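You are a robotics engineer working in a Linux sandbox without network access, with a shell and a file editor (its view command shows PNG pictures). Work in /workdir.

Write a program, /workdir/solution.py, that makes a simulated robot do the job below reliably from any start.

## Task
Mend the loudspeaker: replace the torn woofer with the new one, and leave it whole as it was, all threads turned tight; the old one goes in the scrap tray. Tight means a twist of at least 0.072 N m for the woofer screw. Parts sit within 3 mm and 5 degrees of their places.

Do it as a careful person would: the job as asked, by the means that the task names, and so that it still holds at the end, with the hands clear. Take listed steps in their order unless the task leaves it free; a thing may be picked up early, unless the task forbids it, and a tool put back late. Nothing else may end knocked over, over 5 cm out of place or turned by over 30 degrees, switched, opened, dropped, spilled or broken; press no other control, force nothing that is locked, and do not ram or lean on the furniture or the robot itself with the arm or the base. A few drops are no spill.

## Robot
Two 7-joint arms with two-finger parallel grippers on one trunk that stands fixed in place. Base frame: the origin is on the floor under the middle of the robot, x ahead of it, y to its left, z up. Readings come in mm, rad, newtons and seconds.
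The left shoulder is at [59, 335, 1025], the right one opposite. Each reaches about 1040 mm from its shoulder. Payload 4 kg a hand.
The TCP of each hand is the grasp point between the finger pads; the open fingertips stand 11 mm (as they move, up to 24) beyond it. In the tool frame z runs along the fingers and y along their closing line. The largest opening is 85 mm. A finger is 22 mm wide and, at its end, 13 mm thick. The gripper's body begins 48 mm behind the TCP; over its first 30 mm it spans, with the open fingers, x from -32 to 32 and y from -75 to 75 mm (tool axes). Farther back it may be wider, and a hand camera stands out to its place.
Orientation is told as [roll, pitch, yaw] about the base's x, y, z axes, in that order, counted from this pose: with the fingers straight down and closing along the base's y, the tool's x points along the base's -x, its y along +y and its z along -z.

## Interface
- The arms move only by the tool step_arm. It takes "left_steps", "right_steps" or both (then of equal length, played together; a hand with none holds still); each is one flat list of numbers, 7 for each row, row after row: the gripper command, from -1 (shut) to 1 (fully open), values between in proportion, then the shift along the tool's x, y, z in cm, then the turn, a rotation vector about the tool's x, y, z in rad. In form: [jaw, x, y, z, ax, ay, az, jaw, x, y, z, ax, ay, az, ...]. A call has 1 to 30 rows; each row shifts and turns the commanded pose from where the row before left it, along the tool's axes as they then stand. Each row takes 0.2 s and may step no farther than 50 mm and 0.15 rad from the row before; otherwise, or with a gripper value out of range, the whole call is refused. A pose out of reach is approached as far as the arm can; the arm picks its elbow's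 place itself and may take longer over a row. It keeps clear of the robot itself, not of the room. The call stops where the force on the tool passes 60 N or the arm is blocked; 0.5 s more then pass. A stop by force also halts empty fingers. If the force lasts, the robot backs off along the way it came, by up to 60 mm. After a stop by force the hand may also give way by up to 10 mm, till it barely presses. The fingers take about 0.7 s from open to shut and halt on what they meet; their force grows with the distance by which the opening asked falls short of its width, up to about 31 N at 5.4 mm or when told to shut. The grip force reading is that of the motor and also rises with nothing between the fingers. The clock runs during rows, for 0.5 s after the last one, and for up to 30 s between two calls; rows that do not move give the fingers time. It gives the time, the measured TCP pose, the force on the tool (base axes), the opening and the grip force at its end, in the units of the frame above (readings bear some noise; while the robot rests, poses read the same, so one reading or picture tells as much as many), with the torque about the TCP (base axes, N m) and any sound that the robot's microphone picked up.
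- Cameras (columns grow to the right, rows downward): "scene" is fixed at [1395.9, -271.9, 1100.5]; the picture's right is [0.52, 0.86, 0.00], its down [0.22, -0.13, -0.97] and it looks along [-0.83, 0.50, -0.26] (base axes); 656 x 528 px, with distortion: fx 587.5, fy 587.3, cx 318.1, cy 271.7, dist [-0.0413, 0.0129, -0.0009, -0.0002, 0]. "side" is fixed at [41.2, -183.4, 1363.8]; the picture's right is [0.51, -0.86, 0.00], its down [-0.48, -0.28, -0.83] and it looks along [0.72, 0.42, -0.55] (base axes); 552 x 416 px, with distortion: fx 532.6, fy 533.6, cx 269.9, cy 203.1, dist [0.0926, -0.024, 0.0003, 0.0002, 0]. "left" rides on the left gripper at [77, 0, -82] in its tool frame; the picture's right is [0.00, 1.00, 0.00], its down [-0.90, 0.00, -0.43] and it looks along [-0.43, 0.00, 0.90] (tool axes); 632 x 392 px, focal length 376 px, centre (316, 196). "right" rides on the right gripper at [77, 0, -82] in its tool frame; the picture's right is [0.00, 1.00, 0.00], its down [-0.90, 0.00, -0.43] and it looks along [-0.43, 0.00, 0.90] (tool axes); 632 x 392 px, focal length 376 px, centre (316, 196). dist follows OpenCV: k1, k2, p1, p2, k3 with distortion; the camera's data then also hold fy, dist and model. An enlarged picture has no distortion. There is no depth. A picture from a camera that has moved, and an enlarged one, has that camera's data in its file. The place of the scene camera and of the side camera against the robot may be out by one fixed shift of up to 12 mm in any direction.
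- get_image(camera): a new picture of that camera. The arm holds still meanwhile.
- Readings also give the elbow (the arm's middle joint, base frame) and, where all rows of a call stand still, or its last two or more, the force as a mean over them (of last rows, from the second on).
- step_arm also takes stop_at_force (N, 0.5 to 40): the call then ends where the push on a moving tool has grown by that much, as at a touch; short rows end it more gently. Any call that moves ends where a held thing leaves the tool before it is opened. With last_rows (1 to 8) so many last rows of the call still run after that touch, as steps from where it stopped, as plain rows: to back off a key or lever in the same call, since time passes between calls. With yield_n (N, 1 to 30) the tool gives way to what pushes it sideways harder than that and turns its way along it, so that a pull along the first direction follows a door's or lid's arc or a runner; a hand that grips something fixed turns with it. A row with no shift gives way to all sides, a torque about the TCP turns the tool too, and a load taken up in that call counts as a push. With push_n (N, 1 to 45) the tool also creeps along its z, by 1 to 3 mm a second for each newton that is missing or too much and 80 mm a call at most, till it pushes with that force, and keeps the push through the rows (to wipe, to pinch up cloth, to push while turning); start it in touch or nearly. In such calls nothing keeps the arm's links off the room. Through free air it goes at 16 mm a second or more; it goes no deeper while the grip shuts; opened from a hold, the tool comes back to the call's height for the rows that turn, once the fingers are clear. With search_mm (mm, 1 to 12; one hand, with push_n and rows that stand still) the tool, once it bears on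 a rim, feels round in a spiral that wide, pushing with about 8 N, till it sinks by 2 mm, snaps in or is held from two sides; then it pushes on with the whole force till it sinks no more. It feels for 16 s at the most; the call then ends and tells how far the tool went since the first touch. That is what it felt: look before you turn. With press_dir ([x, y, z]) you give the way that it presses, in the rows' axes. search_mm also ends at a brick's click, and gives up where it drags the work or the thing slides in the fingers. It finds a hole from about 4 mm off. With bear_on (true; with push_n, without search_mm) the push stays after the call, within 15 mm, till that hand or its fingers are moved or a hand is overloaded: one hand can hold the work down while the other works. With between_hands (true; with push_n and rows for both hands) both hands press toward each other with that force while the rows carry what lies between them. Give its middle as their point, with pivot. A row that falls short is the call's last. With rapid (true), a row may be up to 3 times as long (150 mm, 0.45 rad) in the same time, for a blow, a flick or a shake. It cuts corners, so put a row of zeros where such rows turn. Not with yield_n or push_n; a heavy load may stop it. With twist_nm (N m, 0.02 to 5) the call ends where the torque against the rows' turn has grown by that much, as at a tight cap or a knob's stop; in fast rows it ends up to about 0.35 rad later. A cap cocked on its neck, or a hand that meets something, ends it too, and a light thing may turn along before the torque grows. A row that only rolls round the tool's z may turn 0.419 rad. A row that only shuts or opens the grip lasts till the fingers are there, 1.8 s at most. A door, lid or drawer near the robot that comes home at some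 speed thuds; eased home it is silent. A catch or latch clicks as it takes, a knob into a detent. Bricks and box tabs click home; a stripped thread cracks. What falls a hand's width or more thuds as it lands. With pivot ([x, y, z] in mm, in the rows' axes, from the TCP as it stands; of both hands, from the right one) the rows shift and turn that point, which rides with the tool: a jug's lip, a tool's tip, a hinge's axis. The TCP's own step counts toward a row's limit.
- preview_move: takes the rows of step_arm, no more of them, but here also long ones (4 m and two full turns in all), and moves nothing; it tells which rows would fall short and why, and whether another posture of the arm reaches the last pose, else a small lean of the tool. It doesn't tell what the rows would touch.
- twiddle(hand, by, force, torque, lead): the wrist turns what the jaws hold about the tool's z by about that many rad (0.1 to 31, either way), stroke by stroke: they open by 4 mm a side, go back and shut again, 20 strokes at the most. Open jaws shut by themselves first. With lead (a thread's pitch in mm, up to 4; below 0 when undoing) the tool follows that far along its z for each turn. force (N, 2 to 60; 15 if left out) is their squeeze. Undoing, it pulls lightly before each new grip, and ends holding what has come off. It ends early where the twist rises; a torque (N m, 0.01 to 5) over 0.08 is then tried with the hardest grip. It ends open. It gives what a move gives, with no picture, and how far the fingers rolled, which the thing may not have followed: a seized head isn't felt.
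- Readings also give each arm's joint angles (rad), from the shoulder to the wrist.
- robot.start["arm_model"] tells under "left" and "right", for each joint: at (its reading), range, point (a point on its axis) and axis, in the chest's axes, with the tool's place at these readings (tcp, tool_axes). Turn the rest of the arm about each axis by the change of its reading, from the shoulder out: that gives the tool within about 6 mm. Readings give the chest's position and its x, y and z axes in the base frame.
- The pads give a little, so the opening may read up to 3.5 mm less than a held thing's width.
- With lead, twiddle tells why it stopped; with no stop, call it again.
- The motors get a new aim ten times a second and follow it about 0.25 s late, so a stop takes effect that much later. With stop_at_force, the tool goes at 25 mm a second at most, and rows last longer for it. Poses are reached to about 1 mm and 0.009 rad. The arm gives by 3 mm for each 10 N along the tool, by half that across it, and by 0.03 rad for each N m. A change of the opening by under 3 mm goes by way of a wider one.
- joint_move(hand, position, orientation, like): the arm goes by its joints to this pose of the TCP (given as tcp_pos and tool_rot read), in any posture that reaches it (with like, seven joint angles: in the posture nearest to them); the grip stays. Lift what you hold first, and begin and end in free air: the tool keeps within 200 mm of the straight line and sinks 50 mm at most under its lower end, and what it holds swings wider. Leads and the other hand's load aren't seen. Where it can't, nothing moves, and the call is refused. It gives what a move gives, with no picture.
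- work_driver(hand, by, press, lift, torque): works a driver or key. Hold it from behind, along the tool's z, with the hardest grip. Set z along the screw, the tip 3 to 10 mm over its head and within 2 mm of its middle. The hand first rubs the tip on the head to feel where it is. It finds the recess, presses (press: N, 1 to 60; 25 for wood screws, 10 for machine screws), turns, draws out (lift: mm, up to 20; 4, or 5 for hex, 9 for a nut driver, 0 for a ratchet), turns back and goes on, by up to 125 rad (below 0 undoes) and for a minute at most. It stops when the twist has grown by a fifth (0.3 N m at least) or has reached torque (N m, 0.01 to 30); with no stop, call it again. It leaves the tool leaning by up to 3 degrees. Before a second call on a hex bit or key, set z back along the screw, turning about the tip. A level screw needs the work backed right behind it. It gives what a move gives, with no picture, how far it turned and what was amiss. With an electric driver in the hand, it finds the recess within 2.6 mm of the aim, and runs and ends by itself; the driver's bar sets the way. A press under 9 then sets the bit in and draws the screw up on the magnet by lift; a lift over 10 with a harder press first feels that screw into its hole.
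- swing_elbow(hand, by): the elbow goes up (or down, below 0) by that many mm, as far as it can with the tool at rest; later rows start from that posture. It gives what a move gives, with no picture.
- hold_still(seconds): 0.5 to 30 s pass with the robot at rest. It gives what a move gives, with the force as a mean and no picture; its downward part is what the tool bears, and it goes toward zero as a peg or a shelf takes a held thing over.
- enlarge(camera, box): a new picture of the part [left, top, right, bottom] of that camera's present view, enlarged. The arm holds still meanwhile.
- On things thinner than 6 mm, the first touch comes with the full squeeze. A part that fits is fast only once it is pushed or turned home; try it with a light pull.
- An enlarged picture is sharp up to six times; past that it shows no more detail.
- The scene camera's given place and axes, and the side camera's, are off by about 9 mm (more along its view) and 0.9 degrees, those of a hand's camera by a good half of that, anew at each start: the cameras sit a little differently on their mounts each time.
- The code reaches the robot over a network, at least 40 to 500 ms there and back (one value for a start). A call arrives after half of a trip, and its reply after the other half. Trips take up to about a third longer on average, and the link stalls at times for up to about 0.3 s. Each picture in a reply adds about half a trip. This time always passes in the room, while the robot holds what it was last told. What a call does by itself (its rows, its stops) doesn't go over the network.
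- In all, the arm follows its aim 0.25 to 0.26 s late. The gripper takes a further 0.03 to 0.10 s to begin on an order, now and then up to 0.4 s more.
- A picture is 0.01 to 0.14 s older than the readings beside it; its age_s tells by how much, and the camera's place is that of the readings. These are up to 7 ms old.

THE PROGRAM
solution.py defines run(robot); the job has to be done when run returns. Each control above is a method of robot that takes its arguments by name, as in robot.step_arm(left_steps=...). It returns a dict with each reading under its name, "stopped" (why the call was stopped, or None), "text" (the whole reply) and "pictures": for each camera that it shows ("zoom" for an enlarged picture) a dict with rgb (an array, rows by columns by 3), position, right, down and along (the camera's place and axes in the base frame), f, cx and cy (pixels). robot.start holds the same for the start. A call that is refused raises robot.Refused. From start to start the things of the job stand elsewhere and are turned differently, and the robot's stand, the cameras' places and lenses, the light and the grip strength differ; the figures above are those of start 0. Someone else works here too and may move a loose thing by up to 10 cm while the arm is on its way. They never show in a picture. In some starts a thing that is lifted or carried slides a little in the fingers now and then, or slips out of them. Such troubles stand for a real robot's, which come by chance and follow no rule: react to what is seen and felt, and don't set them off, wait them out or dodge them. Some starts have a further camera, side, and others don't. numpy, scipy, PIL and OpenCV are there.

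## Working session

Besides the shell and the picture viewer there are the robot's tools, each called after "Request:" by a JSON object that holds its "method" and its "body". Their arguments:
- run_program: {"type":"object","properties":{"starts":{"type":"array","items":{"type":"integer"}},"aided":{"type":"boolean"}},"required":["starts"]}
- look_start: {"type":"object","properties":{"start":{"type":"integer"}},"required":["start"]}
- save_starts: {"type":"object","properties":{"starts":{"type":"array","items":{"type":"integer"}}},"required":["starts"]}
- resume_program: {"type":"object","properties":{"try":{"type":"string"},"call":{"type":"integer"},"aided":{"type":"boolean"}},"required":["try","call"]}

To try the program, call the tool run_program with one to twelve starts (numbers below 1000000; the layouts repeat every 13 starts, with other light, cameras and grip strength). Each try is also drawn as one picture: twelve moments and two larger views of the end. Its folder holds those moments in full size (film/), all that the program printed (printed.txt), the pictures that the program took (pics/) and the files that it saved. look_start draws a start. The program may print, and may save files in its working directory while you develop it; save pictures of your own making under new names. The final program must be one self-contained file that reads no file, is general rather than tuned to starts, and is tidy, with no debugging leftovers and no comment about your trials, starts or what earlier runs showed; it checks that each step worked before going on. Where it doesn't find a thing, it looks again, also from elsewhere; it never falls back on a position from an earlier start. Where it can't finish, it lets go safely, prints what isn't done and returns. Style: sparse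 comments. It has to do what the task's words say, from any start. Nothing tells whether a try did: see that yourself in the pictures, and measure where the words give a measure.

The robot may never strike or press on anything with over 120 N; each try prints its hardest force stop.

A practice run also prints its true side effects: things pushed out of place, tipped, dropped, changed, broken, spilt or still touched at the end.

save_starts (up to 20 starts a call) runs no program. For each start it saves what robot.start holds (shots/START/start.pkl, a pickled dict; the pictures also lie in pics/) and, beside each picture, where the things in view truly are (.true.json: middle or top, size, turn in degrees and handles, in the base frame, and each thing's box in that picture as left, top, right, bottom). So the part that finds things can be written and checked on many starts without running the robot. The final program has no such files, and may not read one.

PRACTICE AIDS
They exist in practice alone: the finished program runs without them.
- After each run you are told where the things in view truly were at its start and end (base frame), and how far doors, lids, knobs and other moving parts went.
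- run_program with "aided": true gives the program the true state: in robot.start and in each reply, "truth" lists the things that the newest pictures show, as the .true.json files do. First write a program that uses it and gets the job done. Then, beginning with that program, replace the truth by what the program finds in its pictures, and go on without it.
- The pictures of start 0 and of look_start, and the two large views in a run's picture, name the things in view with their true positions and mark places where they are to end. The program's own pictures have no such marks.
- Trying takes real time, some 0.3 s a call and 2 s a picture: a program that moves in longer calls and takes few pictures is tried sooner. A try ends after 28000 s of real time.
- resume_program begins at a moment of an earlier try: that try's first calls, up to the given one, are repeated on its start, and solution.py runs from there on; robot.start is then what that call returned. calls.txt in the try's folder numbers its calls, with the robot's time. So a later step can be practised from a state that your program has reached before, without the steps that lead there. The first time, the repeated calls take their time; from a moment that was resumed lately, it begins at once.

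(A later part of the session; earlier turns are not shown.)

```bash
cd /workdir && cat src/a_geo.py src/b_vis.py src/c_arm.py
```

```text
"""Replace the loudspeaker's torn woofer, using the left hand and its camera; the right hand flips the driver's bar."""
from contextlib import suppress
from typing import NamedTuple

import cv2
import numpy as np
from scipy.optimize import least_squares
from scipy.spatial.transform import Rotation

X, Y, UP = np.eye(3)
ZERO = np.zeros(3)
FLIP = np.diag([-1.0, 1.0, -1.0])
SHOULDER = np.array([60.0, 335.0, 1025.0])
DEG = np.pi / 180
QUARTER_TURN = np.arange(0, 90, 6) * DEG
CAMERA_AT = np.array([76.9, 0.0, -81.6])
CAMERA_AXES = np.array([[0, 1, 0], [-0.90259, 0, -0.43051], [-0.43051, 0, 0.90259]]).T
FINGERTIPS, FINGER_CORNER = np.array([0.0, 0.0, 22.0]), np.array([-11.0, 0.0, 22.0])
WRIST, REACH = np.array([0.0, 0.0, -309.0]), 726
HAND_BALLS = np.array([[0, 42, -55, 20], [0, -42, -55, 20], [0, 0, -90, 45], [0, 0, -150, 46], [0, 0, -215, 48],
                       [70, 0, -95, 24], [50, 0, -150, 36]])

# Sizes of the parts in mm. The cabinet's own frame lies on its upper face, in the middle of the woofer.
CABINET_HEIGHT, WOOFER_HEIGHT, BLOCK_HEIGHT, TRAY_HEIGHT, TRAY_FLOOR, HOLE_DEPTH = 130, 51, 70, 30, 4, 64
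DRIVER_LENGTH, DRIVER_GRIP, BAR_HEIGHT, SCREW_LENGTH, SCREW_GRIP, PITCH = 220.25, 197, 102, 16, 13.5, 0.8
FLANGE, TIGHT_HEAD, LOOSE_HEAD, LYING_HEIGHT = 1, 5, 10, 47
PROOF_TWIST = 0.13
CORNERS = [(-39, 39), (39, -39), (39, 39), (-39, -39)]
PARKING = {(-39, 39): (-55, 136), (39, 39): (55, 136), (39, -39): (55, 86), (-39, -39): (-55, 86)}


class Trouble(Exception):
    pass


class Slipped(Trouble):
    pass


def rot(vector):
    return Rotation.from_rotvec(vector).as_matrix()


def rotvec(R):
    return Rotation.from_matrix(R).as_rotvec()


def heading(angle):
    return np.array([np.cos(angle), np.sin(angle), 0.0])


def bearing(vector):
    return np.arctan2(vector[1], vector[0])


def level(point, z):
    return np.array([point[0], point[1], z], float)


def apart(a, b):
    return np.hypot(a[0] - b[0], a[1] - b[1])


def wrap(angle, period=2 * np.pi):
    return (angle + period / 2) % period - period / 2


def radial(point, shoulder=SHOULDER):
    return bearing(point - shoulder)


def attitude(yaw, lean=0.0, toward=None):
    """Fingers down and turned by yaw, then swung by lean toward a heading (the yaw itself if none)."""
    swing = np.cross(heading(yaw if toward is None else toward), UP)
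    return rot(lean * swing) @ rot(yaw * UP) @ FLIP


def best_of(places, enough=0.0):
    return max((place for place in places if place and place.support >= enough), key=lambda p: p.support, default=None)


def around(step, count):
    """No offset first, then rings of offsets."""
    rings = [step * ring * heading(k * np.pi / (2 * ring) + k % 2 * np.pi * (ring == 2))
             for ring in (1, 2) for k in range(4 * ring)]
    return ([ZERO] + rings)[:count]


class Place:
    """Where a level thing stands: a point of it and its turn about the vertical."""

    def __init__(self, origin, yaw, support=0.0):
        self.origin, self.yaw, self.support = np.array(origin, float), yaw, support
        self.R = rot(yaw * UP)

    def at(self, x=0.0, y=0.0, z=0.0):
        return self.origin + self.R @ [x, y, z]

    def local(self, point):
        return self.R.T @ (point - self.origin)


# An outline has one row for each edge point: its place, the direction across the edge, the direction
# along it, and the mix of red, green and blue that rises across it (none where any change will do).
LIGHT = np.array([1.0, 1.0, 1.0]) / 3
WARM = np.array([1.0, 0.0, -1.0])
BROWN = np.array([0.7, 0.0, -1.4])
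RED = np.array([1.0, -1.0, 0.0])
ANY = ZERO


def line(a, b, across, rise, step, inset=0.0):
    length = np.linalg.norm(np.subtract(b, a))
    along, count = np.subtract(b, a) / length, max(2, round((length - 2 * inset) / step))
    spaced = inset + (np.arange(count) + 0.5) / count * (length - 2 * inset)
    return np.array([[*(a + s * along), *across / np.linalg.norm(across), *along, *rise] for s in spaced])


def polygon(corners, rise, step, inset=0.0, normal=UP):
    """Sides of a polygon that runs anticlockwise about normal; rise grows outward."""
    sides = zip(np.array(corners, float), np.roll(corners, -1, 0))
    return np.vstack([line(a, b, np.cross(b - a, normal), rise, step, inset) for a, b in sides])


def rectangle(width, depth, rise, step, inset=0.0, middle=(0, 0, 0)):
    corners = np.array([[1, 1, 0], [-1, 1, 0], [-1, -1, 0], [1, -1, 0]]) * [width / 2, depth / 2, 0]
    return polygon(corners + middle, rise, step, inset)


def circle(radius, rise, count, middle=(0, 0, 0)):
    turns = np.arange(count) * 2 * np.pi / count
    return np.array([[*(middle + radius * heading(a)), *heading(a), *heading(a + np.pi / 2), *rise] for a in turns])


def plus(reach, half, rise, z=0.0):
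    arm = np.array([[reach, -half, z], [reach, half, z], [half, half, z]])
    return polygon(np.vstack([arm @ rot(k * np.pi / 2 * UP).T for k in range(4)]), rise, 0.7, 0.6)


def lying_woofer():
    """The woofer on its side, with its plug toward +x, as it shows from above."""
    edges = [circle(29, WARM, 48, (0, 0, -51))[15:34]]
    edges[0][:, 3:6] = -UP
    for side in (Y, -Y):
        edges += [line(30 * side - 48 * UP, 30 * side - 32 * UP, side, WARM, 2),
                  line(49 * side - 42 * X - 2 * UP, 49 * side + 42 * X - 2 * UP, side, WARM, 7),
                  line(34 * side - 49 * X - 4 * UP, 46 * side - 49 * X - 4 * UP, -UP, WARM, 2),
                  line(16 * side + 49 * X, 44 * side + 49 * X, UP, WARM, 4)]
    edges = np.vstack(edges)
    edges[:, :9] = (edges[:, :9].reshape(-1, 3) @ rot(68 * DEG * Y).T).reshape(-1, 9)
    return edges


CROSS = plus(5, 1.12, -Y)
PANEL = polygon([[21.1, -13, 126], [21.1, 13, 126], [21.1, 13, 190], [21.1, -13, 190]], X, 1, 1.5, X)
DRIVER = np.vstack([PANEL, plus(5, 1.12, -Y, DRIVER_LENGTH)])
BLOCK_HOLE = circle(5.5, LIGHT, 24)
SCREW_HEAD = circle(2.85, LIGHT, 32)
SCREW = np.vstack([circle(2.8, LIGHT, 24, SCREW_LENGTH * UP), circle(3.55, -LIGHT, 24, SCREW_LENGTH * UP),
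                   circle(2.35, ANY, 36, 0.9 * UP)[np.arange(-6, 7)],
                   *(line(2.43 * side + 1.5 * UP, 2.43 * side + 6.5 * UP, side, ANY, 0.6) for side in (Y, -Y))])
CONE = circle(34.15, WARM, 72)
WOOFER = np.vstack([CONE, rectangle(97.8, 97.8, X + WARM / 2, 3, 9)])
LYING_WOOFER = lying_woofer()
BOX = np.vstack([circle(33.3, LIGHT, 60, (0, 102, 1.5)), rectangle(150, 230, BROWN, 6, 3, (0, 40, 0))])
CABINET = np.vstack([BOX, rectangle(100, 100, LIGHT, 5, 8, (0, 0, 0.5))])
OPEN_CABINET = np.vstack([BOX] + [circle(4, -WARM, 16, (x, y, -3)) for x, y in CORNERS])
TRAY = rectangle(170, 170, -RED, 6, 15)


class Mount(NamedTuple):
    """How the left hand's camera sits."""
    seat: np.ndarray = CAMERA_AT  # its told place, in the tool's axes
    bias: np.ndarray = ZERO  # what the arm's readings add to its told places
    shift: np.ndarray = ZERO  # its true place and turn from the told ones, in its own axes
    turn: np.ndarray = ZERO


class View:
    """A picture of the left hand's camera."""

    def __init__(self, picture, mount):
        axes = Rotation.from_matrix(np.array([picture[k] for k in ('right', 'down', 'along')]).T).as_matrix()
        told = picture['position'] + mount.bias
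        self.eye, self.axes = told + axes @ mount.shift, axes @ rot(mount.turn)
        self.tool_axes = axes @ CAMERA_AXES.T
        self.tcp = told - self.tool_axes @ mount.seat
        self.f = picture['f']
        self.centre = np.array([picture['cx'], picture['cy']]) - 0.5
        self.rgb = cv2.GaussianBlur(np.float32(picture['rgb']), (0, 0), 0.8)

    def pixel(self, points):
        v = (points - self.eye) @ self.axes
        return self.centre + self.f * v[..., :2] / np.maximum(v[..., 2:], 1.0)

    def in_hand(self, origin, R):
        return self.tool_axes.T @ (origin - self.tcp), self.tool_axes.T @ R

    def in_room(self, origin, R):
        return self.tcp + self.tool_axes @ origin, self.tool_axes @ R

    def sample(self, pixels):
        pixels = np.float32(np.clip(pixels, -9, 9999))
        return cv2.remap(self.rgb, pixels[..., 0], pixels[..., 1], cv2.INTER_LINEAR, borderValue=(np.nan,) * 3)

    def from_above(self, middle, reach, grain):
        """The level plane through middle as a map: rows run along y, columns along x."""
        steps = np.arange(-round(reach / grain), round(reach / grain) + 1) * grain
        points = middle + steps[None, :, None] * X + steps[:, None, None] * Y
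        return self.sample(self.pixel(points)), points

    def edges(self, points, along, across, rise, reach):
        """For each point, the strongest edge within reach (mm): its pixel, its normal and its contrast."""
        at = self.pixel(points)
        tangent = self.pixel(points + 0.1 * along) - at
        normal = tangent[:, ::-1] * [1, -1] / np.linalg.norm(tangent, axis=1, keepdims=True)
        scale = np.sum((self.pixel(points + 0.1 * across) - at) * normal, 1) * 10
        normal *= np.sign(scale)[:, None]
        half = int(np.clip(2 * reach * np.median(abs(scale)), 4, 120)) + 3
        steps = np.arange(-half, half + 1) / 2
        rgb = self.sample(at[:, None] + steps[None, :, None] * normal[:, None])
        seen = ~np.isnan(rgb).any((1, 2))
        rgb = np.nan_to_num(rgb)
        change = rgb[:, 4:] - rgb[:, :-4]
        slope = np.where(rise.any(1)[:, None], np.einsum('nmc,nc->nm', change, rise), abs(change).max(2))
        rows, best = np.arange(len(at)), slope[:, 1:-1].argmax(1) + 1
        a, b, c = (slope[rows, best + k] for k in (-1, 0, 1))
        offset = steps[best + 2] + np.clip((a - c) / np.minimum(a - 2 * b + c, -1e-6), -1, 1) / 4
        contrast = b / (rgb[rows, best + 2].mean(1) + 15) * (seen & (b >= a) & (b >= c))
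        return at + offset[:, None] * normal, normal, contrast, abs(scale)

    def fit(self, outline, pose, guess, reaches, stiffness=0.0):
        """Adjust the numbers that pose() takes till the outline lies on edges; also gives the share that does."""
        guess = np.array(guess, float)
        numbers = guess
        for reach in reaches:
            origin, R = pose(numbers)
            found, normal, contrast, scale = self.edges(
                origin + outline[:, :3] @ R.T, outline[:, 6:9] @ R.T, outline[:, 3:6] @ R.T, outline[:, 9:], reach)
            weight = np.clip(contrast / 0.08 - 0.5, 0, 1)
            slack = max(0.4, reach * np.median(scale) / 4)

            def misses(numbers):
                origin, R = pose(numbers)
                return np.sum((self.pixel(origin + outline[:, :3] @ R.T) - found) * normal, 1)

            numbers = least_squares(lambda n: np.append(weight * misses(n), (stiffness + 1e-3) * (n - guess)),
                                    numbers, loss='cauchy', f_scale=slack, x_scale='jac', max_nfev=15).x
        return numbers, np.mean((weight > 0.5) * (abs(misses(numbers)) < np.maximum(0.8, 0.4 * scale)))

    def settle(self, outline, place, reaches=(3, 1.5, 1)):
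        """Shift a level outline onto the edges, and turn it too unless it is round."""
        turns = float(np.ptp(np.linalg.norm(outline[:, :2], axis=1)) > 0.1)

        def pose(n):
            return place.origin + level(n, 0), rot((place.yaw + turns * n[2]) * UP)

        numbers, support = self.fit(outline, pose, ZERO, reaches)
        return Place(pose(numbers)[0], place.yaw + turns * numbers[2], support)

    def settle_free(self, outline, origin, R, reaches, stiffness):
        """As settle, for a thing that may also be tilted, higher or lower."""
        middle = outline[:, :3].mean(0)

        def pose(n):
            turned = R @ rot(n[3:] / 100)
            return origin + R @ (middle + n[:3]) - turned @ middle, turned

        numbers, support = self.fit(outline, pose, np.zeros(6), reaches, stiffness)
        return *pose(numbers), support

    def search(self, outline, middle, reach, yaws, grain):
        """The place within reach of middle, at its height, where the outline fits best."""
        size = int(np.abs(outline[:, :3]).max() * 1.5 / grain) + 2
        rgb, points = self.from_above(middle, reach + size * grain, grain)
        rgb = cv2.GaussianBlur(rgb, (0, 0), 1.0)
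        rises, kind = np.unique(outline[:, 9:], axis=0, return_inverse=True)
        fields = []
        for rise in rises:
            slope = np.dstack(np.gradient(rgb @ rise)[::-1])
            slope /= np.linalg.norm(slope, axis=2, keepdims=True) + 0.04 * (rgb.mean(2, keepdims=True) + 15)
            fields.append(np.float32(np.nan_to_num(slope)))
        best = []
        for yaw in yaws:
            R = rot(yaw * UP)
            rays = middle + outline[:, :3] @ R.T - self.eye
            flat = self.eye - middle + rays * (middle - self.eye)[2] / rays[:, 2:]
            cells = np.clip(np.int32(np.round(flat[:, :2] / grain)) + size, 0, 2 * size)
            score = 0
            for k, field in enumerate(fields):
                stencil, mine = np.zeros((2 * size + 1, 2 * size + 1, 2), np.float32), kind.ravel() == k
                np.add.at(stencil, (cells[mine, 1], cells[mine, 0]), (outline[mine, 3:6] @ R.T)[:, :2])
                score = score + cv2.matchTemplate(field, stencil, cv2.TM_CCORR)
            _, top, _, (column, row) = cv2.minMaxLoc(score)
            best.append((top, yaw, points[row + size, column + size]))
        _, yaw, origin = max(best, key=lambda b: b[0])
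        return self.settle(outline, Place(origin, yaw), (2 * grain, grain, min(grain, 1.0)))


class Arm:
    """One arm. sense is the way round that its wrist can turn the hand from pointing away from the shoulder."""

    def __init__(self, robot, side, sense):
        self.robot, self.side, self.sense, self.shoulder = robot, side, sense, SHOULDER * [1, sense, 1]
        self.reading, self.jaw, self.holding = robot.start, 1.0, None
        self.aim = self.pose()

    def read(self, name):
        return np.array(self.reading[self.side + '_' + name], float)

    def pose(self):
        return self.read('tcp_pos'), Rotation.from_euler('xyz', self.read('tool_rot')).as_matrix() @ FLIP

    def at(self, point):
        position, R = self.pose()
        return position + R @ point

    def yaw_and_swing(self, position, R):
        axis = np.cross(-UP, R[:, 2])
        size = np.linalg.norm(axis)
        swing = axis / max(size, 1e-9) * np.arctan2(size, -R[2, 2])
        middle = radial(position, self.shoulder) + self.sense * 2.6
        return middle + wrap(bearing(rot(-swing) @ R @ FLIP @ X) - middle), swing

    def spare_reach(self, position, R):
        return REACH - np.linalg.norm(position + R @ WRIST - self.shoulder)

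    def reachable(self, position, R, point):
        """That pose, leaned outward about point by a few degrees if the arm is too short for it."""
        swing, fixed = np.cross(heading(radial(position, self.shoulder)), UP), position + R @ point
        for lean in np.arange(0, 4.1, 0.5) * DEG:
            Q = rot(lean * swing) @ R
            if self.spare_reach(fixed - Q @ point, Q) > 0:
                break
        return fixed - Q @ point, Q

    def rows(self, way, step, turn):
        (position, R), rows = self.aim, []
        for goal, Q in way:
            Q = R if Q is None else Q
            (yaw, swing), (new_yaw, new_swing) = self.yaw_and_swing(position, R), self.yaw_and_swing(goal, Q)
            angle = abs(new_yaw - yaw) + np.linalg.norm(new_swing - swing)
            count = int(np.ceil(max(1, np.linalg.norm(goal - position) / step, angle / turn)))
            for t in np.arange(1, count + 1) / count:
                N = rot(swing + t * (new_swing - swing)) @ rot((yaw + t * (new_yaw - yaw)) * UP) @ FLIP
                rows.append([self.jaw, *(R.T @ (goal - position) / count / 10), *rotvec(R.T @ N)])
                R = N
            position = np.array(goal, float)
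        self.aim = position, R
        return rows

    def play(self, way=(), step=40, turn=0.14, rest=1, **options):
        """Run through the poses of way; tells why the arm stopped early, if it did."""
        rows = self.rows(way, step, turn) + [[self.jaw, 0, 0, 0, 0, 0, 0]] * rest
        for first in range(0, len(rows), 30):
            steps = [float(v) for row in rows[first:first + 30] for v in row]
            self.reading = self.robot.step_arm(**{self.side + '_steps': steps}, **options)
            stopped = self.reading['stopped'] or ('out of reach' if 'out of reach' in self.reading['text'] else None)
            if self.holding and (self.read('width') < 3 or 'left the tool' in (stopped or '')):
                lost, self.holding, self.aim = self.holding, None, self.pose()
                raise Slipped(f'the {lost} slipped out of the hand')
            if stopped:
                self.aim = self.pose()
                return stopped
        return None

    def go(self, *way, step=40, trust=0.3, slack=15):
        goal = way[-1][0], next((R for _, R in way[::-1] if R is not None), self.aim[1])
        stopped = self.play(way, step)
        if stopped == 'out of reach':
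            stopped = self.play([goal], step)
        position, R = self.pose()
        miss, tilt = position - goal[0], rotvec(R @ goal[1].T)
        if stopped and (stopped != 'out of reach' or np.linalg.norm(miss) > slack):
            raise Trouble(f'the {self.side} arm did not get there: {stopped}')
        if stopped or np.linalg.norm(miss) > 2.5 or np.linalg.norm(tilt) > 0.015:
            trust = 1.0
        self.aim = goal[0] + trust * miss, rot(trust * tilt) @ goal[1]

    def put(self, point, target, R, within=0.5, tries=4):
        for _ in range(tries):
            self.go(self.reachable(target - R @ point, R, point), step=15, trust=0.5)
            miss = self.at(point) - target
            if np.hypot(*miss[:2]) < within and abs(miss[2]) < 2 * within:
                return

    def feel(self, shift, force, step):
        """Shift till something is touched; tells whether it was."""
        return bool(self.play([(self.aim[0] + shift, None)], step, stop_at_force=force))

    def rise(self, by, step=15):
        self.go((self.aim[0] + by * UP, None), step=step)

    def above(self, point, z):
        """The waypoint straight up that brings point to the height z, unless it is higher already."""
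        position, R = self.aim
        return self.reachable(position + max(0.0, z - (position + R @ point)[2]) * UP, R, point)

    def turned(self, point, angle, turn):
        """The waypoints, turn apart, that turn the hand about the vertical through point."""
        position, R = self.aim
        count = int(np.ceil(abs(angle) / turn))
        turns = [rot(angle * k / count * UP) @ R for k in range(1, count + 1)]
        return [(position + R @ point - Q @ point, Q) for Q in turns]

    def set_jaw(self, width):
        self.jaw = width / 42.5 - 1

    def grip(self, width, rest=4):
        self.set_jaw(width)
        self.play(rest=rest)
        return self.read('width')

    def release(self, width, rise, step=15):
        self.holding = None
        self.grip(width)
        self.rise(rise, step)

    def press(self, force, way=(), **options):
        stopped = self.play(way, push_n=force, press_dir=[float(v) for v in self.pose()[1].T @ -UP], **options)
        self.aim = self.pose()[0], self.aim[1]
        return stopped

    def twist(self, point, angle, turn, force, torque):
        """Press down and turn about the vertical through point; tells whether that torque came up."""
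        return 'torque' in (self.press(force, self.turned(point, angle, turn), rest=0, twist_nm=torque) or '')
```

```bash
cd /workdir && sed -n 1,430p src/d_job.py
```

```text
class Job:
    LOOKOUTS = [(0, 0), (0, -150), (-110, -40), (130, -20), (0, 130), (130, -170), (-110, -190)]
    CALIBRATION = [(15, 0, 0, 280, 316, 90), (15, 15, 0, 175, 316, 120), (15, -20, 0, 200, 500, 70),
                   (60, 0, 20, 280, 110, 90), (100, 15, 0, 190, 130, 100), (100, -20, 0, 280, 316, 230),
                   (150, 0, -20, 270, 530, 110), (190, 10, 0, 165, 316, 60), (190, -20, 0, 260, 200, 170)]
    HEAD_IN_HAND = np.array([4.5, 0.0, 17.5])
    HAND_REST = np.array([430.0, 200.0, 1150.0]), attitude(0.3)
    HELPER_REST = np.array([350.0, -430.0, 1150.0]), attitude(-1.0)

    def __init__(self, robot):
        self.robot = robot
        self.hand, self.helper = Arm(robot, 'left', 1), Arm(robot, 'right', -1)
        self.mount, self.table = Mount(), 740.0
        self.cabinet = self.dock = self.tray = self.tip = self.driver_axes = None
        self.green_side, self.was_inward, self.scrapped = 1, None, False
        self.heads = {corner: (*corner, LOOSE_HEAD) for corner in CORNERS}
        self.leftmost = self.hand.aim[0][1] + 70

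    # Looking

    def picture(self):
        return View(self.robot.get_image(camera='left')['pictures']['left'], self.mount)

    def enlarged(self, point, reach):
        (position, R), mount, lens = self.hand.pose(), self.mount, self.robot.start['pictures']['left']
        v = (CAMERA_AXES.T @ (R.T @ (point - position) - mount.seat) - mount.shift) @ rot(mount.turn)
        size = np.array(lens['rgb'].shape[1::-1])
        half = np.clip(reach * lens['f'] / v[2], 33, size.min() / 2)
        column, row = np.clip([lens['cx'], lens['cy']] + lens['f'] * v[:2] / v[2], half, size - half)
        box = [int(column - half), int(row - half), int(column + half), int(row + half)]
        return View(self.robot.enlarge(camera='left', box=box)['pictures']['zoom'], self.mount)

    @staticmethod
    def viewpoint(point, R, distance, column=316, row=120):
        """The hand's pose from which point shows at that pixel."""
        ray = CAMERA_AXES @ [(column - 316) / 376, (row - 196) / 376, 1]
        return point - R @ (CAMERA_AT + distance * ray / np.linalg.norm(ray)), R

    def travel(self, pose, point=FINGERTIPS, clear=255, slack=15):
        """Go to a pose with point at least that high above the table on the way."""
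        hand, z, (position, R) = self.hand, self.table + clear, pose
        over = position + max(0.0, z - (position + R @ point)[2]) * UP
        hand.go(hand.above(point, z), hand.reachable(over, R, point), hand.reachable(position, R, point), slack=slack)

    def overhead(self, point, lean=15, turn=0.0):
        """An attitude with the camera on the far side, from where it looks nearly straight down."""
        toward = radial(point) + turn
        return attitude(toward + np.pi, lean * DEG, toward)

    def scan(self, name, near, height, find):
        """Look from one place after another round near, till find gives the thing's place."""
        for dx, dy in self.LOOKOUTS:
            middle = np.array([near[0] + dx, min(near[1] + dy, self.leftmost), self.table + height])
            far = apart(middle, SHOULDER)
            if far > 730 and height < CABINET_HEIGHT:
                pose = self.viewpoint(middle, self.overhead(middle, 28), 350)
            else:
                R = attitude(radial(middle) + 0.5, max(-15, (far - 520) / 10) * DEG)
                pose = self.viewpoint(middle, R, 480 - 0.75 * height, row=150)
            self.travel(pose, slack=200)
            place = find(self.picture(), middle)
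            if place:
                return place
        raise Trouble(f'{name} is nowhere to be seen')

    def scan_for(self, name, near, height, outline, yaws, grain, enough):
        def find(view, middle):
            place = view.search(outline, middle, 330 - 0.6 * height, yaws, grain)
            return place if place.support > enough else None

        return self.scan(name, near, height, find)

    def spot(self, view, outline, place, enough, yaws, grain=2.0):
        """The place in view of a thing last seen at place, which may have been moved since; else None."""
        there = view.settle(outline, place, (4, 1.5, 1))
        return best_of([there, there.support < 0.6 and view.search(outline, place.origin, 130, yaws, grain)], enough)

    def find_cabinet(self, outline=CABINET, overhead=False):
        yaws = np.arange(0, 360, 6) * DEG
        for attempt in range(4):
            if self.cabinet is None or attempt > 1 and not self.hand.holding:
                self.cabinet = self.scan_for('the loudspeaker', (620, 70), CABINET_HEIGHT, outline, yaws, 3, 0.5)
            middle = self.cabinet.at(0, 40)
            if self.hand.holding == 'driver':
                R = self.upright(radial(middle) + 0.4 + 0.1 * attempt)
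                position, R = self.viewpoint(middle, R, 340, 505, 100)
                position[2] = max(position[2], middle[2] + 45 - (R @ self.tip)[2])
                self.travel((position, R), self.tip, CABINET_HEIGHT + 45, slack=60)
            else:
                R = self.overhead(middle) if overhead else attitude(radial(middle) + 0.5, 14 * DEG)
                self.travel(self.viewpoint(middle, R, 250 + 40 * attempt), clear=CABINET_HEIGHT + 70, slack=60)
            view = self.picture()
            found = self.spot(view, outline, self.cabinet, 0.4, yaws)
            if found:
                moved, self.cabinet = apart(found.origin, self.cabinet.origin), found
                if moved < 25:
                    return view
        raise Trouble('the loudspeaker cannot be made out')

    def cabinet_stayed(self, view):
        """Follow the cabinet's small shifts in a view that shows only a part of it."""
        old, new = self.cabinet, view.settle(BOX, self.cabinet, (4, 1.5, 1))
        if new.support < 0.07 or apart(new.origin, old.origin) > 3:
            return False
        share = min(0.5, new.support)
        self.cabinet = Place(old.origin + share * (new.origin - old.origin), old.yaw + share * (new.yaw - old.yaw))
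        return True

    def find_driver(self):
        """The driver stands in its block and shows a white cross on its red top."""
        def find(view, middle):
            rgb, points = view.from_above(middle, 260, 1.0)
            red = np.nan_to_num(rgb[..., 0] - 1.7 * rgb[..., 1] - 10) > 0
            ring = np.float32([[9 < np.hypot(x, y) < 13 for x in range(-13, 14)] for y in range(-13, 14)])
            pale = np.nan_to_num(rgb[..., 1])
            score = cv2.blur(pale, (5, 5)) - cv2.filter2D(pale, -1, ring / ring.sum())
            score *= cv2.filter2D(np.float32(red), -1, ring / ring.sum()) > 0.9
            if score.max() < 30:
                return None
            best = points.reshape(-1, 3)[score.argmax()]
            place = self.enlarged(best, 35).search(CROSS, best, 8, np.arange(0, 90, 15) * DEG, 0.5)
            return place if place.support > 0.7 else None

        place = self.scan('the electric driver', (370, 190), BLOCK_HEIGHT - HOLE_DEPTH + DRIVER_LENGTH, find)
        self.dock = Place(level(place.origin, self.table + BLOCK_HEIGHT), wrap(place.yaw, np.pi / 2))
        return place.origin

    def calibrate(self):
        """Find the camera's true seat and the table's height from several views of the cross on the driver."""
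        for _ in range(3):
            self.mount = Mount()
            cross, sights, levers, gaps = self.find_driver(), [], [], []
            for yaw, tilt, roll, distance, column, row in self.CALIBRATION:
                R = rot((radial(cross) + 0.35 + yaw * DEG) * UP) @ rot(-tilt * DEG * Y) @ rot(roll * DEG * X) @ FLIP
                self.hand.go(self.viewpoint(cross, R, distance, column, row), slack=60)
                view = self.enlarged(cross, 35)
                levers.append(np.c_[view.tool_axes, -X, -Y])
                gaps.append(view.eye - self.hand.pose()[0])
                place = view.search(CROSS, cross, 25, np.arange(0, 90, 15) * DEG, 0.5)
                if place.support > 0.7:
                    sights.append((view, (view.pixel(place.origin) - view.centre) / view.f))

            def misses(n):
                seen = [((n[6:] - v.eye) @ v.axes - n[:3]) @ rot(n[3:6]) for v, _ in sights]
                errors = [p[:2] - slope * p[2] for p, (_, slope) in zip(seen, sights)]
                return np.concatenate(errors + [n[:3] / 40, n[3:6] / 0.08])

            result = least_squares(misses, [0, 0, 0, 0, 0, 0, *cross], x_scale='jac')
            if len(sights) >= 8 and abs(result.fun[:-6]).max() < 0.7:
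                told = least_squares(lambda n: np.ravel(levers @ n - gaps), [*CAMERA_AT, 0, 0], loss='soft_l1',
                                     f_scale=0.2).x
                self.mount = Mount(told[:3], level(told[3:], 0), result.x[:3], result.x[3:6])
                cross = result.x[6:] + self.mount.bias
                self.table = cross[2] - DRIVER_LENGTH + HOLE_DEPTH - BLOCK_HEIGHT
                self.dock = Place(level(cross, self.table + BLOCK_HEIGHT), self.dock.yaw)
                return
        raise Trouble("the hand's camera could not be calibrated")

    # Moving

    def get_ready(self):
        """Both arms go to rest with their elbows up, the right one first."""
        for arm, (position, R) in (self.helper, self.HELPER_REST), (self.hand, self.HAND_REST):
            arm.go(arm.above(ZERO, 1130))
            like = [-arm.sense * radial(position, arm.shoulder), 0.3, 0, 1.3, 0, 1.5, 2.4]
            arm.reading = self.robot.joint_move(hand=arm.side, position=position.tolist(), like=like,
                                                orientation=rotvec(R @ FLIP).tolist())
            arm.aim = arm.pose()

    def room(self, position, R):
        """How far the hand in that pose keeps from the things on the table and from the arm's limits."""
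        balls = position + HAND_BALLS[:, :3] @ R.T
        boxes = [(self.cabinet, (0, 40, 0), (75, 115)), (self.dock, (42, 0, 0), (95, 35)),
                 (self.dock, (0, 0, 156), (22, 26)), (self.dock, (84, 0, 126), (15, 15))]
        roll = self.hand.yaw_and_swing(position, R)[0] - radial(position)
        gaps = [self.hand.spare_reach(position, R), 100 * (roll - 0.2)]
        for place, top, half in boxes:
            offsets = (balls - place.origin) @ place.R - top
            outside = np.maximum(0, np.c_[abs(offsets[:, :2]) - half, offsets[:, 2]])
            gaps += list(np.linalg.norm(outside, axis=1) - HAND_BALLS[:, 3])
        return min(gaps)

    def roomiest(self, attitudes, *targets):
        """The first attitude that leaves room with the fingertips at those targets, else the one that leaves most."""
        return max(attitudes, key=lambda R: min(12, *(self.room(target - R @ FINGERTIPS, R) for target in targets)))

    def feed(self, point, goal, R, height, slack, force, tries):
        """Lower a held thing's point from that height to goal, trying a little aside wherever it stops short."""
        hand = self.hand
        for offset in around(0.8, tries):
            hand.put(point, goal - offset + height * UP, R, 0.4)
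            hand.feel(-(height + 1) * UP, force, 1.2)
            if hand.at(point)[2] < goal[2] + slack:
                return True
            hand.go(hand.above(point, goal[2] + height), step=4)
        return False

    # The driver

    def upright(self, yaw):
        """The hand's attitude at that yaw that holds the driver straight up."""
        return rot((yaw + np.pi) * UP) @ self.driver_axes.T

    def measure_driver(self, view):
        tip, R = view.in_room(self.tip, self.driver_axes)
        grip = tip + DRIVER_GRIP * R[:, 2]
        guesses = [(slide, tilt) for slide in (0, -8, 8, -16, 16, -24, -32) for tilt in (0, -7, 7, -14, 14, -22, 22)]
        for slide, tilt in sorted(guesses, key=lambda guess: np.hypot(*guess)):
            Q = R @ rot(tilt * DEG * Y)
            tip, Q, support = view.settle_free(PANEL, grip + (slide - DRIVER_GRIP) * Q[:, 2], Q, (4, 1.5, 0.7), 0.02)
            if support > 0.85:
                self.tip, self.driver_axes = view.in_hand(tip, Q)
                return
        self.hand.play()  # a fresh reading tells whether it has slipped out
        raise Trouble('the driver is not in the hand as it should be')

    def take_driver(self):
        """Grip the driver and raise it, its shaft still in the block."""
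        hand = self.hand
        for attempt in range(4):
            if attempt > 1:
                self.find_driver()
            R = attitude(self.dock.yaw + np.pi, 24 * DEG)
            tip = self.dock.at(z=-HOLE_DEPTH)
            hand.set_jaw(70)
            self.travel((tip + (DRIVER_LENGTH + 27) * UP, R))
            tip, axes, support = self.picture().settle_free(DRIVER, tip, self.dock.R, (6, 2, 0.7), 0.02)
            if support < 0.7:
                continue
            grip = tip + DRIVER_GRIP * axes[:, 2]
            self.dock = Place(level(tip + HOLE_DEPTH * axes[:, 2], self.dock.origin[2]), bearing(axes[:, 0]))
            R = attitude(self.dock.yaw + np.pi, 24 * DEG)
            hand.go((grip + 46 * UP, R))
            if hand.feel(-44 * UP, 5, 5):
                continue
            hand.put(ZERO, grip, R, 0.7, 3)
            if not 38 < hand.grip(0, 5) < 47:
                hand.grip(70)
                continue
            hand.holding = 'driver'
            position, R = hand.pose()
            self.tip, self.driver_axes = R.T @ (tip - position), R.T @ axes
            hand.rise(HOLE_DEPTH - 25, 12)
            return
        raise Trouble('the driver could not be taken')

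    def turn_in_dock(self, yaw):
        self.measure_driver(self.picture())
        now = wrap(bearing(self.hand.aim[1] @ -self.driver_axes[:, 0]) - np.pi / 2) + np.pi / 2
        turns = [self.upright(angle) for angle in np.linspace(now, yaw, 2 + int(abs(yaw - now) / 0.12))]
        self.hand.go(*[(self.dock.at(z=-25) - R @ self.tip, R) for R in turns])

    def draw_driver(self):
        hand = self.hand
        hand.go(hand.above(self.tip, self.dock.origin[2] + 30), step=12)
        hand.go((self.dock.at(30, -90, 30) - hand.aim[1] @ self.tip, None), step=25)

    def dock_driver(self):
        """Bring the driver's shaft into its hole."""
        hand = self.hand
        for attempt, reach in enumerate((10, 30, 110, 30)):
            R = self.upright(self.dock.yaw + np.pi)
            position, R = self.viewpoint(self.dock.origin, R, 310 + 30 * (attempt % 3), 150, 50)
            position[2] = max(position[2], self.dock.origin[2] + 40 - (R @ self.tip)[2])
            self.travel((position, R), self.tip, CABINET_HEIGHT + 35)
            self.measure_driver(self.picture())
            hole = self.enlarged(self.dock.origin, 30 + reach).search(BLOCK_HOLE, self.dock.origin, reach, [0], 0.5)
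            if hole.support < 0.6:
                continue
            self.dock = Place(hole.origin, self.dock.yaw)
            R = self.upright(self.dock.yaw + np.pi)
            hand.go((hole.at(z=35) - R @ self.tip, R))
            self.measure_driver(self.picture())
            hand.put(self.tip, hole.at(z=3), self.upright(self.dock.yaw + np.pi), 0.6)
            if hand.feel(-28 * UP, 3, 2):
                hand.press(7, rest=2, search_mm=3)
            if hand.at(self.tip)[2] < hole.origin[2] - 20:
                hand.go(hand.above(self.tip, hole.origin[2] - 25), step=12)
                return
        raise Trouble('the driver could not be put back')

    def leave_driver(self):
        hand = self.hand
        self.turn_in_dock(self.dock.yaw + np.pi)
        hand.feel((28 - HOLE_DEPTH) * UP, 4, 4)
        hand.feel(-8 * UP, 3, 1.5)
        hand.release(68, 70)

    def green_shows(self):
        view = self.picture()
        self.measure_driver(view)
        tip, R = view.in_room(self.tip, self.driver_axes)
        for side in (1, -1):
            spots = np.array([[[0, side * y, BAR_HEIGHT + z] for y in range(24, 33)] for z in range(-6, 7, 2)])
            red, green, blue = np.nan_to_num(view.sample(view.pixel(tip + spots @ R.T))).transpose(2, 0, 1)
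            if np.mean(green > 1.3 * np.maximum(red, blue) + 5) > 0.2:
                self.green_side = side
                return True
        return False

    def set_way(self, inward):
        """The driver turns screws in while the green end of its bar is pushed in; the right hand pushes the bar."""
        hand, helper, push, R = self.hand, self.helper, heading(105 * DEG), attitude(-75 * DEG, 80 * DEG, 105 * DEG)
        for attempt in range(4):
            if self.green_shows() != inward:
                return
            side = self.green_side * (1 if inward or attempt % 2 else -1)
            self.turn_in_dock((15 if side > 0 else 195) * DEG)
            self.measure_driver(self.picture())
            bar = hand.at(self.tip + (BAR_HEIGHT - 5) * self.driver_axes[:, 2])
            outside = bar - 110 * push - R @ FINGERTIPS
            helper.set_jaw(0)
            helper.go((outside + 90 * UP, R), (outside, R))
            helper.put(FINGERTIPS, bar - 42 * push, R, 1.0, 2)
            helper.feel((17 + attempt) * push, 5, 1.5)
            helper.go((outside, R), (outside + 90 * UP, R), self.HELPER_REST)
        raise Trouble("the driver's bar could not be set")

    def seat_bit(self, corner, lowest, highest):
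        """Set the bit into the screw whose head stands between those heights."""
        hand = self.hand
        for attempt in range(3):
            if np.linalg.norm(self.tip) > DRIVER_GRIP + 15:
                self.dock_driver()
                self.leave_driver()
                self.take_driver()
                self.draw_driver()
            if attempt:
                self.measure_driver(self.find_cabinet())
            head = self.cabinet.at(*corner, highest)
            yaw = radial(head) + 0.5
            R = self.upright(yaw)
            self.travel((head + 14 * UP - R @ self.tip, R), self.tip, CABINET_HEIGHT + 35)
            for offset in around(1.0, 3):
                view = self.picture()
                self.measure_driver(view)
                if not self.cabinet_stayed(view):
                    break
                hand.put(self.tip, self.cabinet.at(*corner, highest + 4) + offset, self.upright(yaw), 0.8, 3)
                hand.press(3, rest=7)
                if self.bit_sits(corner, lowest, highest):
                    return
                hand.go(hand.above(self.tip, head[2] + 14), step=10)
        raise Trouble('the bit did not go into a screw')

    def bit_sits(self, corner, lowest, highest, within=2.6):
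        tip = self.cabinet.local(self.hand.at(self.tip))
        return apart(tip, corner) < within and lowest - 4.8 < tip[2] < highest - 1.2

    def draw_bit(self, unwind=0.0):
        hand = self.hand
        position, R = hand.aim[0], rot(unwind * UP) @ hand.aim[1]
        hand.go((position, R), (position, R), hand.reachable(position + 30 * UP, R, self.tip), step=7.5)

    def undo(self, corner):
        hand = self.hand
        for attempt in range(3):
            self.seat_bit(corner, TIGHT_HEAD, LOOSE_HEAD if attempt else TIGHT_HEAD)
            for rows in (20, 6, 6, 6):
                before = hand.at(self.tip)[2]
                hand.press(13, rest=rows)
                if hand.at(self.tip)[2] - before < 0.4:
                    break
            undone = self.bit_sits(corner, LOOSE_HEAD, LOOSE_HEAD + 2, 4.5)
            self.draw_bit()
            if undone:
                return
        raise Trouble('a screw did not come undone')

    def tighten(self, corner):
        """Run the screw down till the twist rises, then prove the twist once more: by hand, else by the motor."""
        hand = self.hand
        for attempt in range(4):
            self.seat_bit(corner, TIGHT_HEAD if attempt else LOOSE_HEAD, LOOSE_HEAD)
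            if self.bit_sits(corner, LOOSE_HEAD, LOOSE_HEAD):
                hand.press(12, rest=8)
            hand.twist(self.tip, -0.147, 0.005, 10, PROOF_TWIST)
            tight = self.bit_sits(corner, TIGHT_HEAD, TIGHT_HEAD, 4.5) and (
                hand.twist(self.tip, -0.29, 0.03, 4, PROOF_TWIST)
                or hand.twist(self.tip, -0.058, 0.004, 10, PROOF_TWIST))
            self.draw_bit(0.05)
            if tight:
                return
        raise Trouble('a screw did not come tight')

    # The screws

    def screw_attitude(self, head):
        """Beside the tweeter on the near side, the camera is swung away from the tool block."""
        x, y, _ = self.cabinet.local(head)
        return attitude(radial(head) + (1.2 if x < 0 and y > 60 else 0.5), 17 * DEG)

    def see_heads(self, near, reach=6):
        """The tops of upright screws within reach of that place, clearest first: bright rims round darker recesses."""
        view = self.enlarged(near, 14 + reach)
        rgb, points = view.from_above(near, reach + 4, 0.15)
        blue = cv2.GaussianBlur(np.nan_to_num(rgb[..., 2]), (0, 0), 1.5)
        radius = 0.15 * np.hypot(*np.mgrid[-24:25, -24:25])
        rim = cv2.erode(blue, np.uint8(abs(radius - 3.25) < 0.15))
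        recess, shine = (cv2.filter2D(blue, -1, part / part.sum()) for part in (radius < 2.3, abs(radius - 3.25) < 0.4))
        steel = shine > 0.42 * np.percentile(view.rgb[..., 2], 90)
        score = (rim - recess) / (rim + recess + 20) * steel * (np.linalg.norm(points - near, axis=2) < reach)
        peaks = (score > 0.01) & (score == cv2.dilate(score, np.ones((31, 31))))
        places = [view.settle(SCREW_HEAD, Place(point, 0), (0.3, 0.2)) for point in points[peaks]]
        merits = score[peaks] + [0.3 * place.support for place in places]
        return [places[k].origin for k in np.argsort(-merits) if merits[k] > 0.26]

    def pick_screw(self, spot):
        """Take the upright screw whose top is near that spot of the cabinet; gives its tip in the hand's axes."""
        hand = self.hand
        for attempt in range(6):
            hand.set_jaw(24)
            self.find_cabinet()
            head = self.cabinet.at(*spot)
            R = self.screw_attitude(head)
            self.travel((head + 14 * UP - R @ self.HEAD_IN_HAND, R), clear=CABINET_HEIGHT + 45)
            heads = self.see_heads(head, min(6 + 3 * attempt, 15))
            if not heads:
                if attempt > 1:
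                    break
                continue
            head = heads[0]
            hand.put(self.HEAD_IN_HAND, head + 10 * UP, R, 1.5, 2)
            if hand.feel(-8 * UP, 3, 3):
                continue
            hand.put(self.HEAD_IN_HAND, head, R, 0.7)
            if 7.5 < hand.grip(0) < 10.5:
                hand.holding = 'screw'
                position, R = hand.pose()
                tip = R.T @ (head - SCREW_LENGTH * UP - position) * [1, 0, 1]
```

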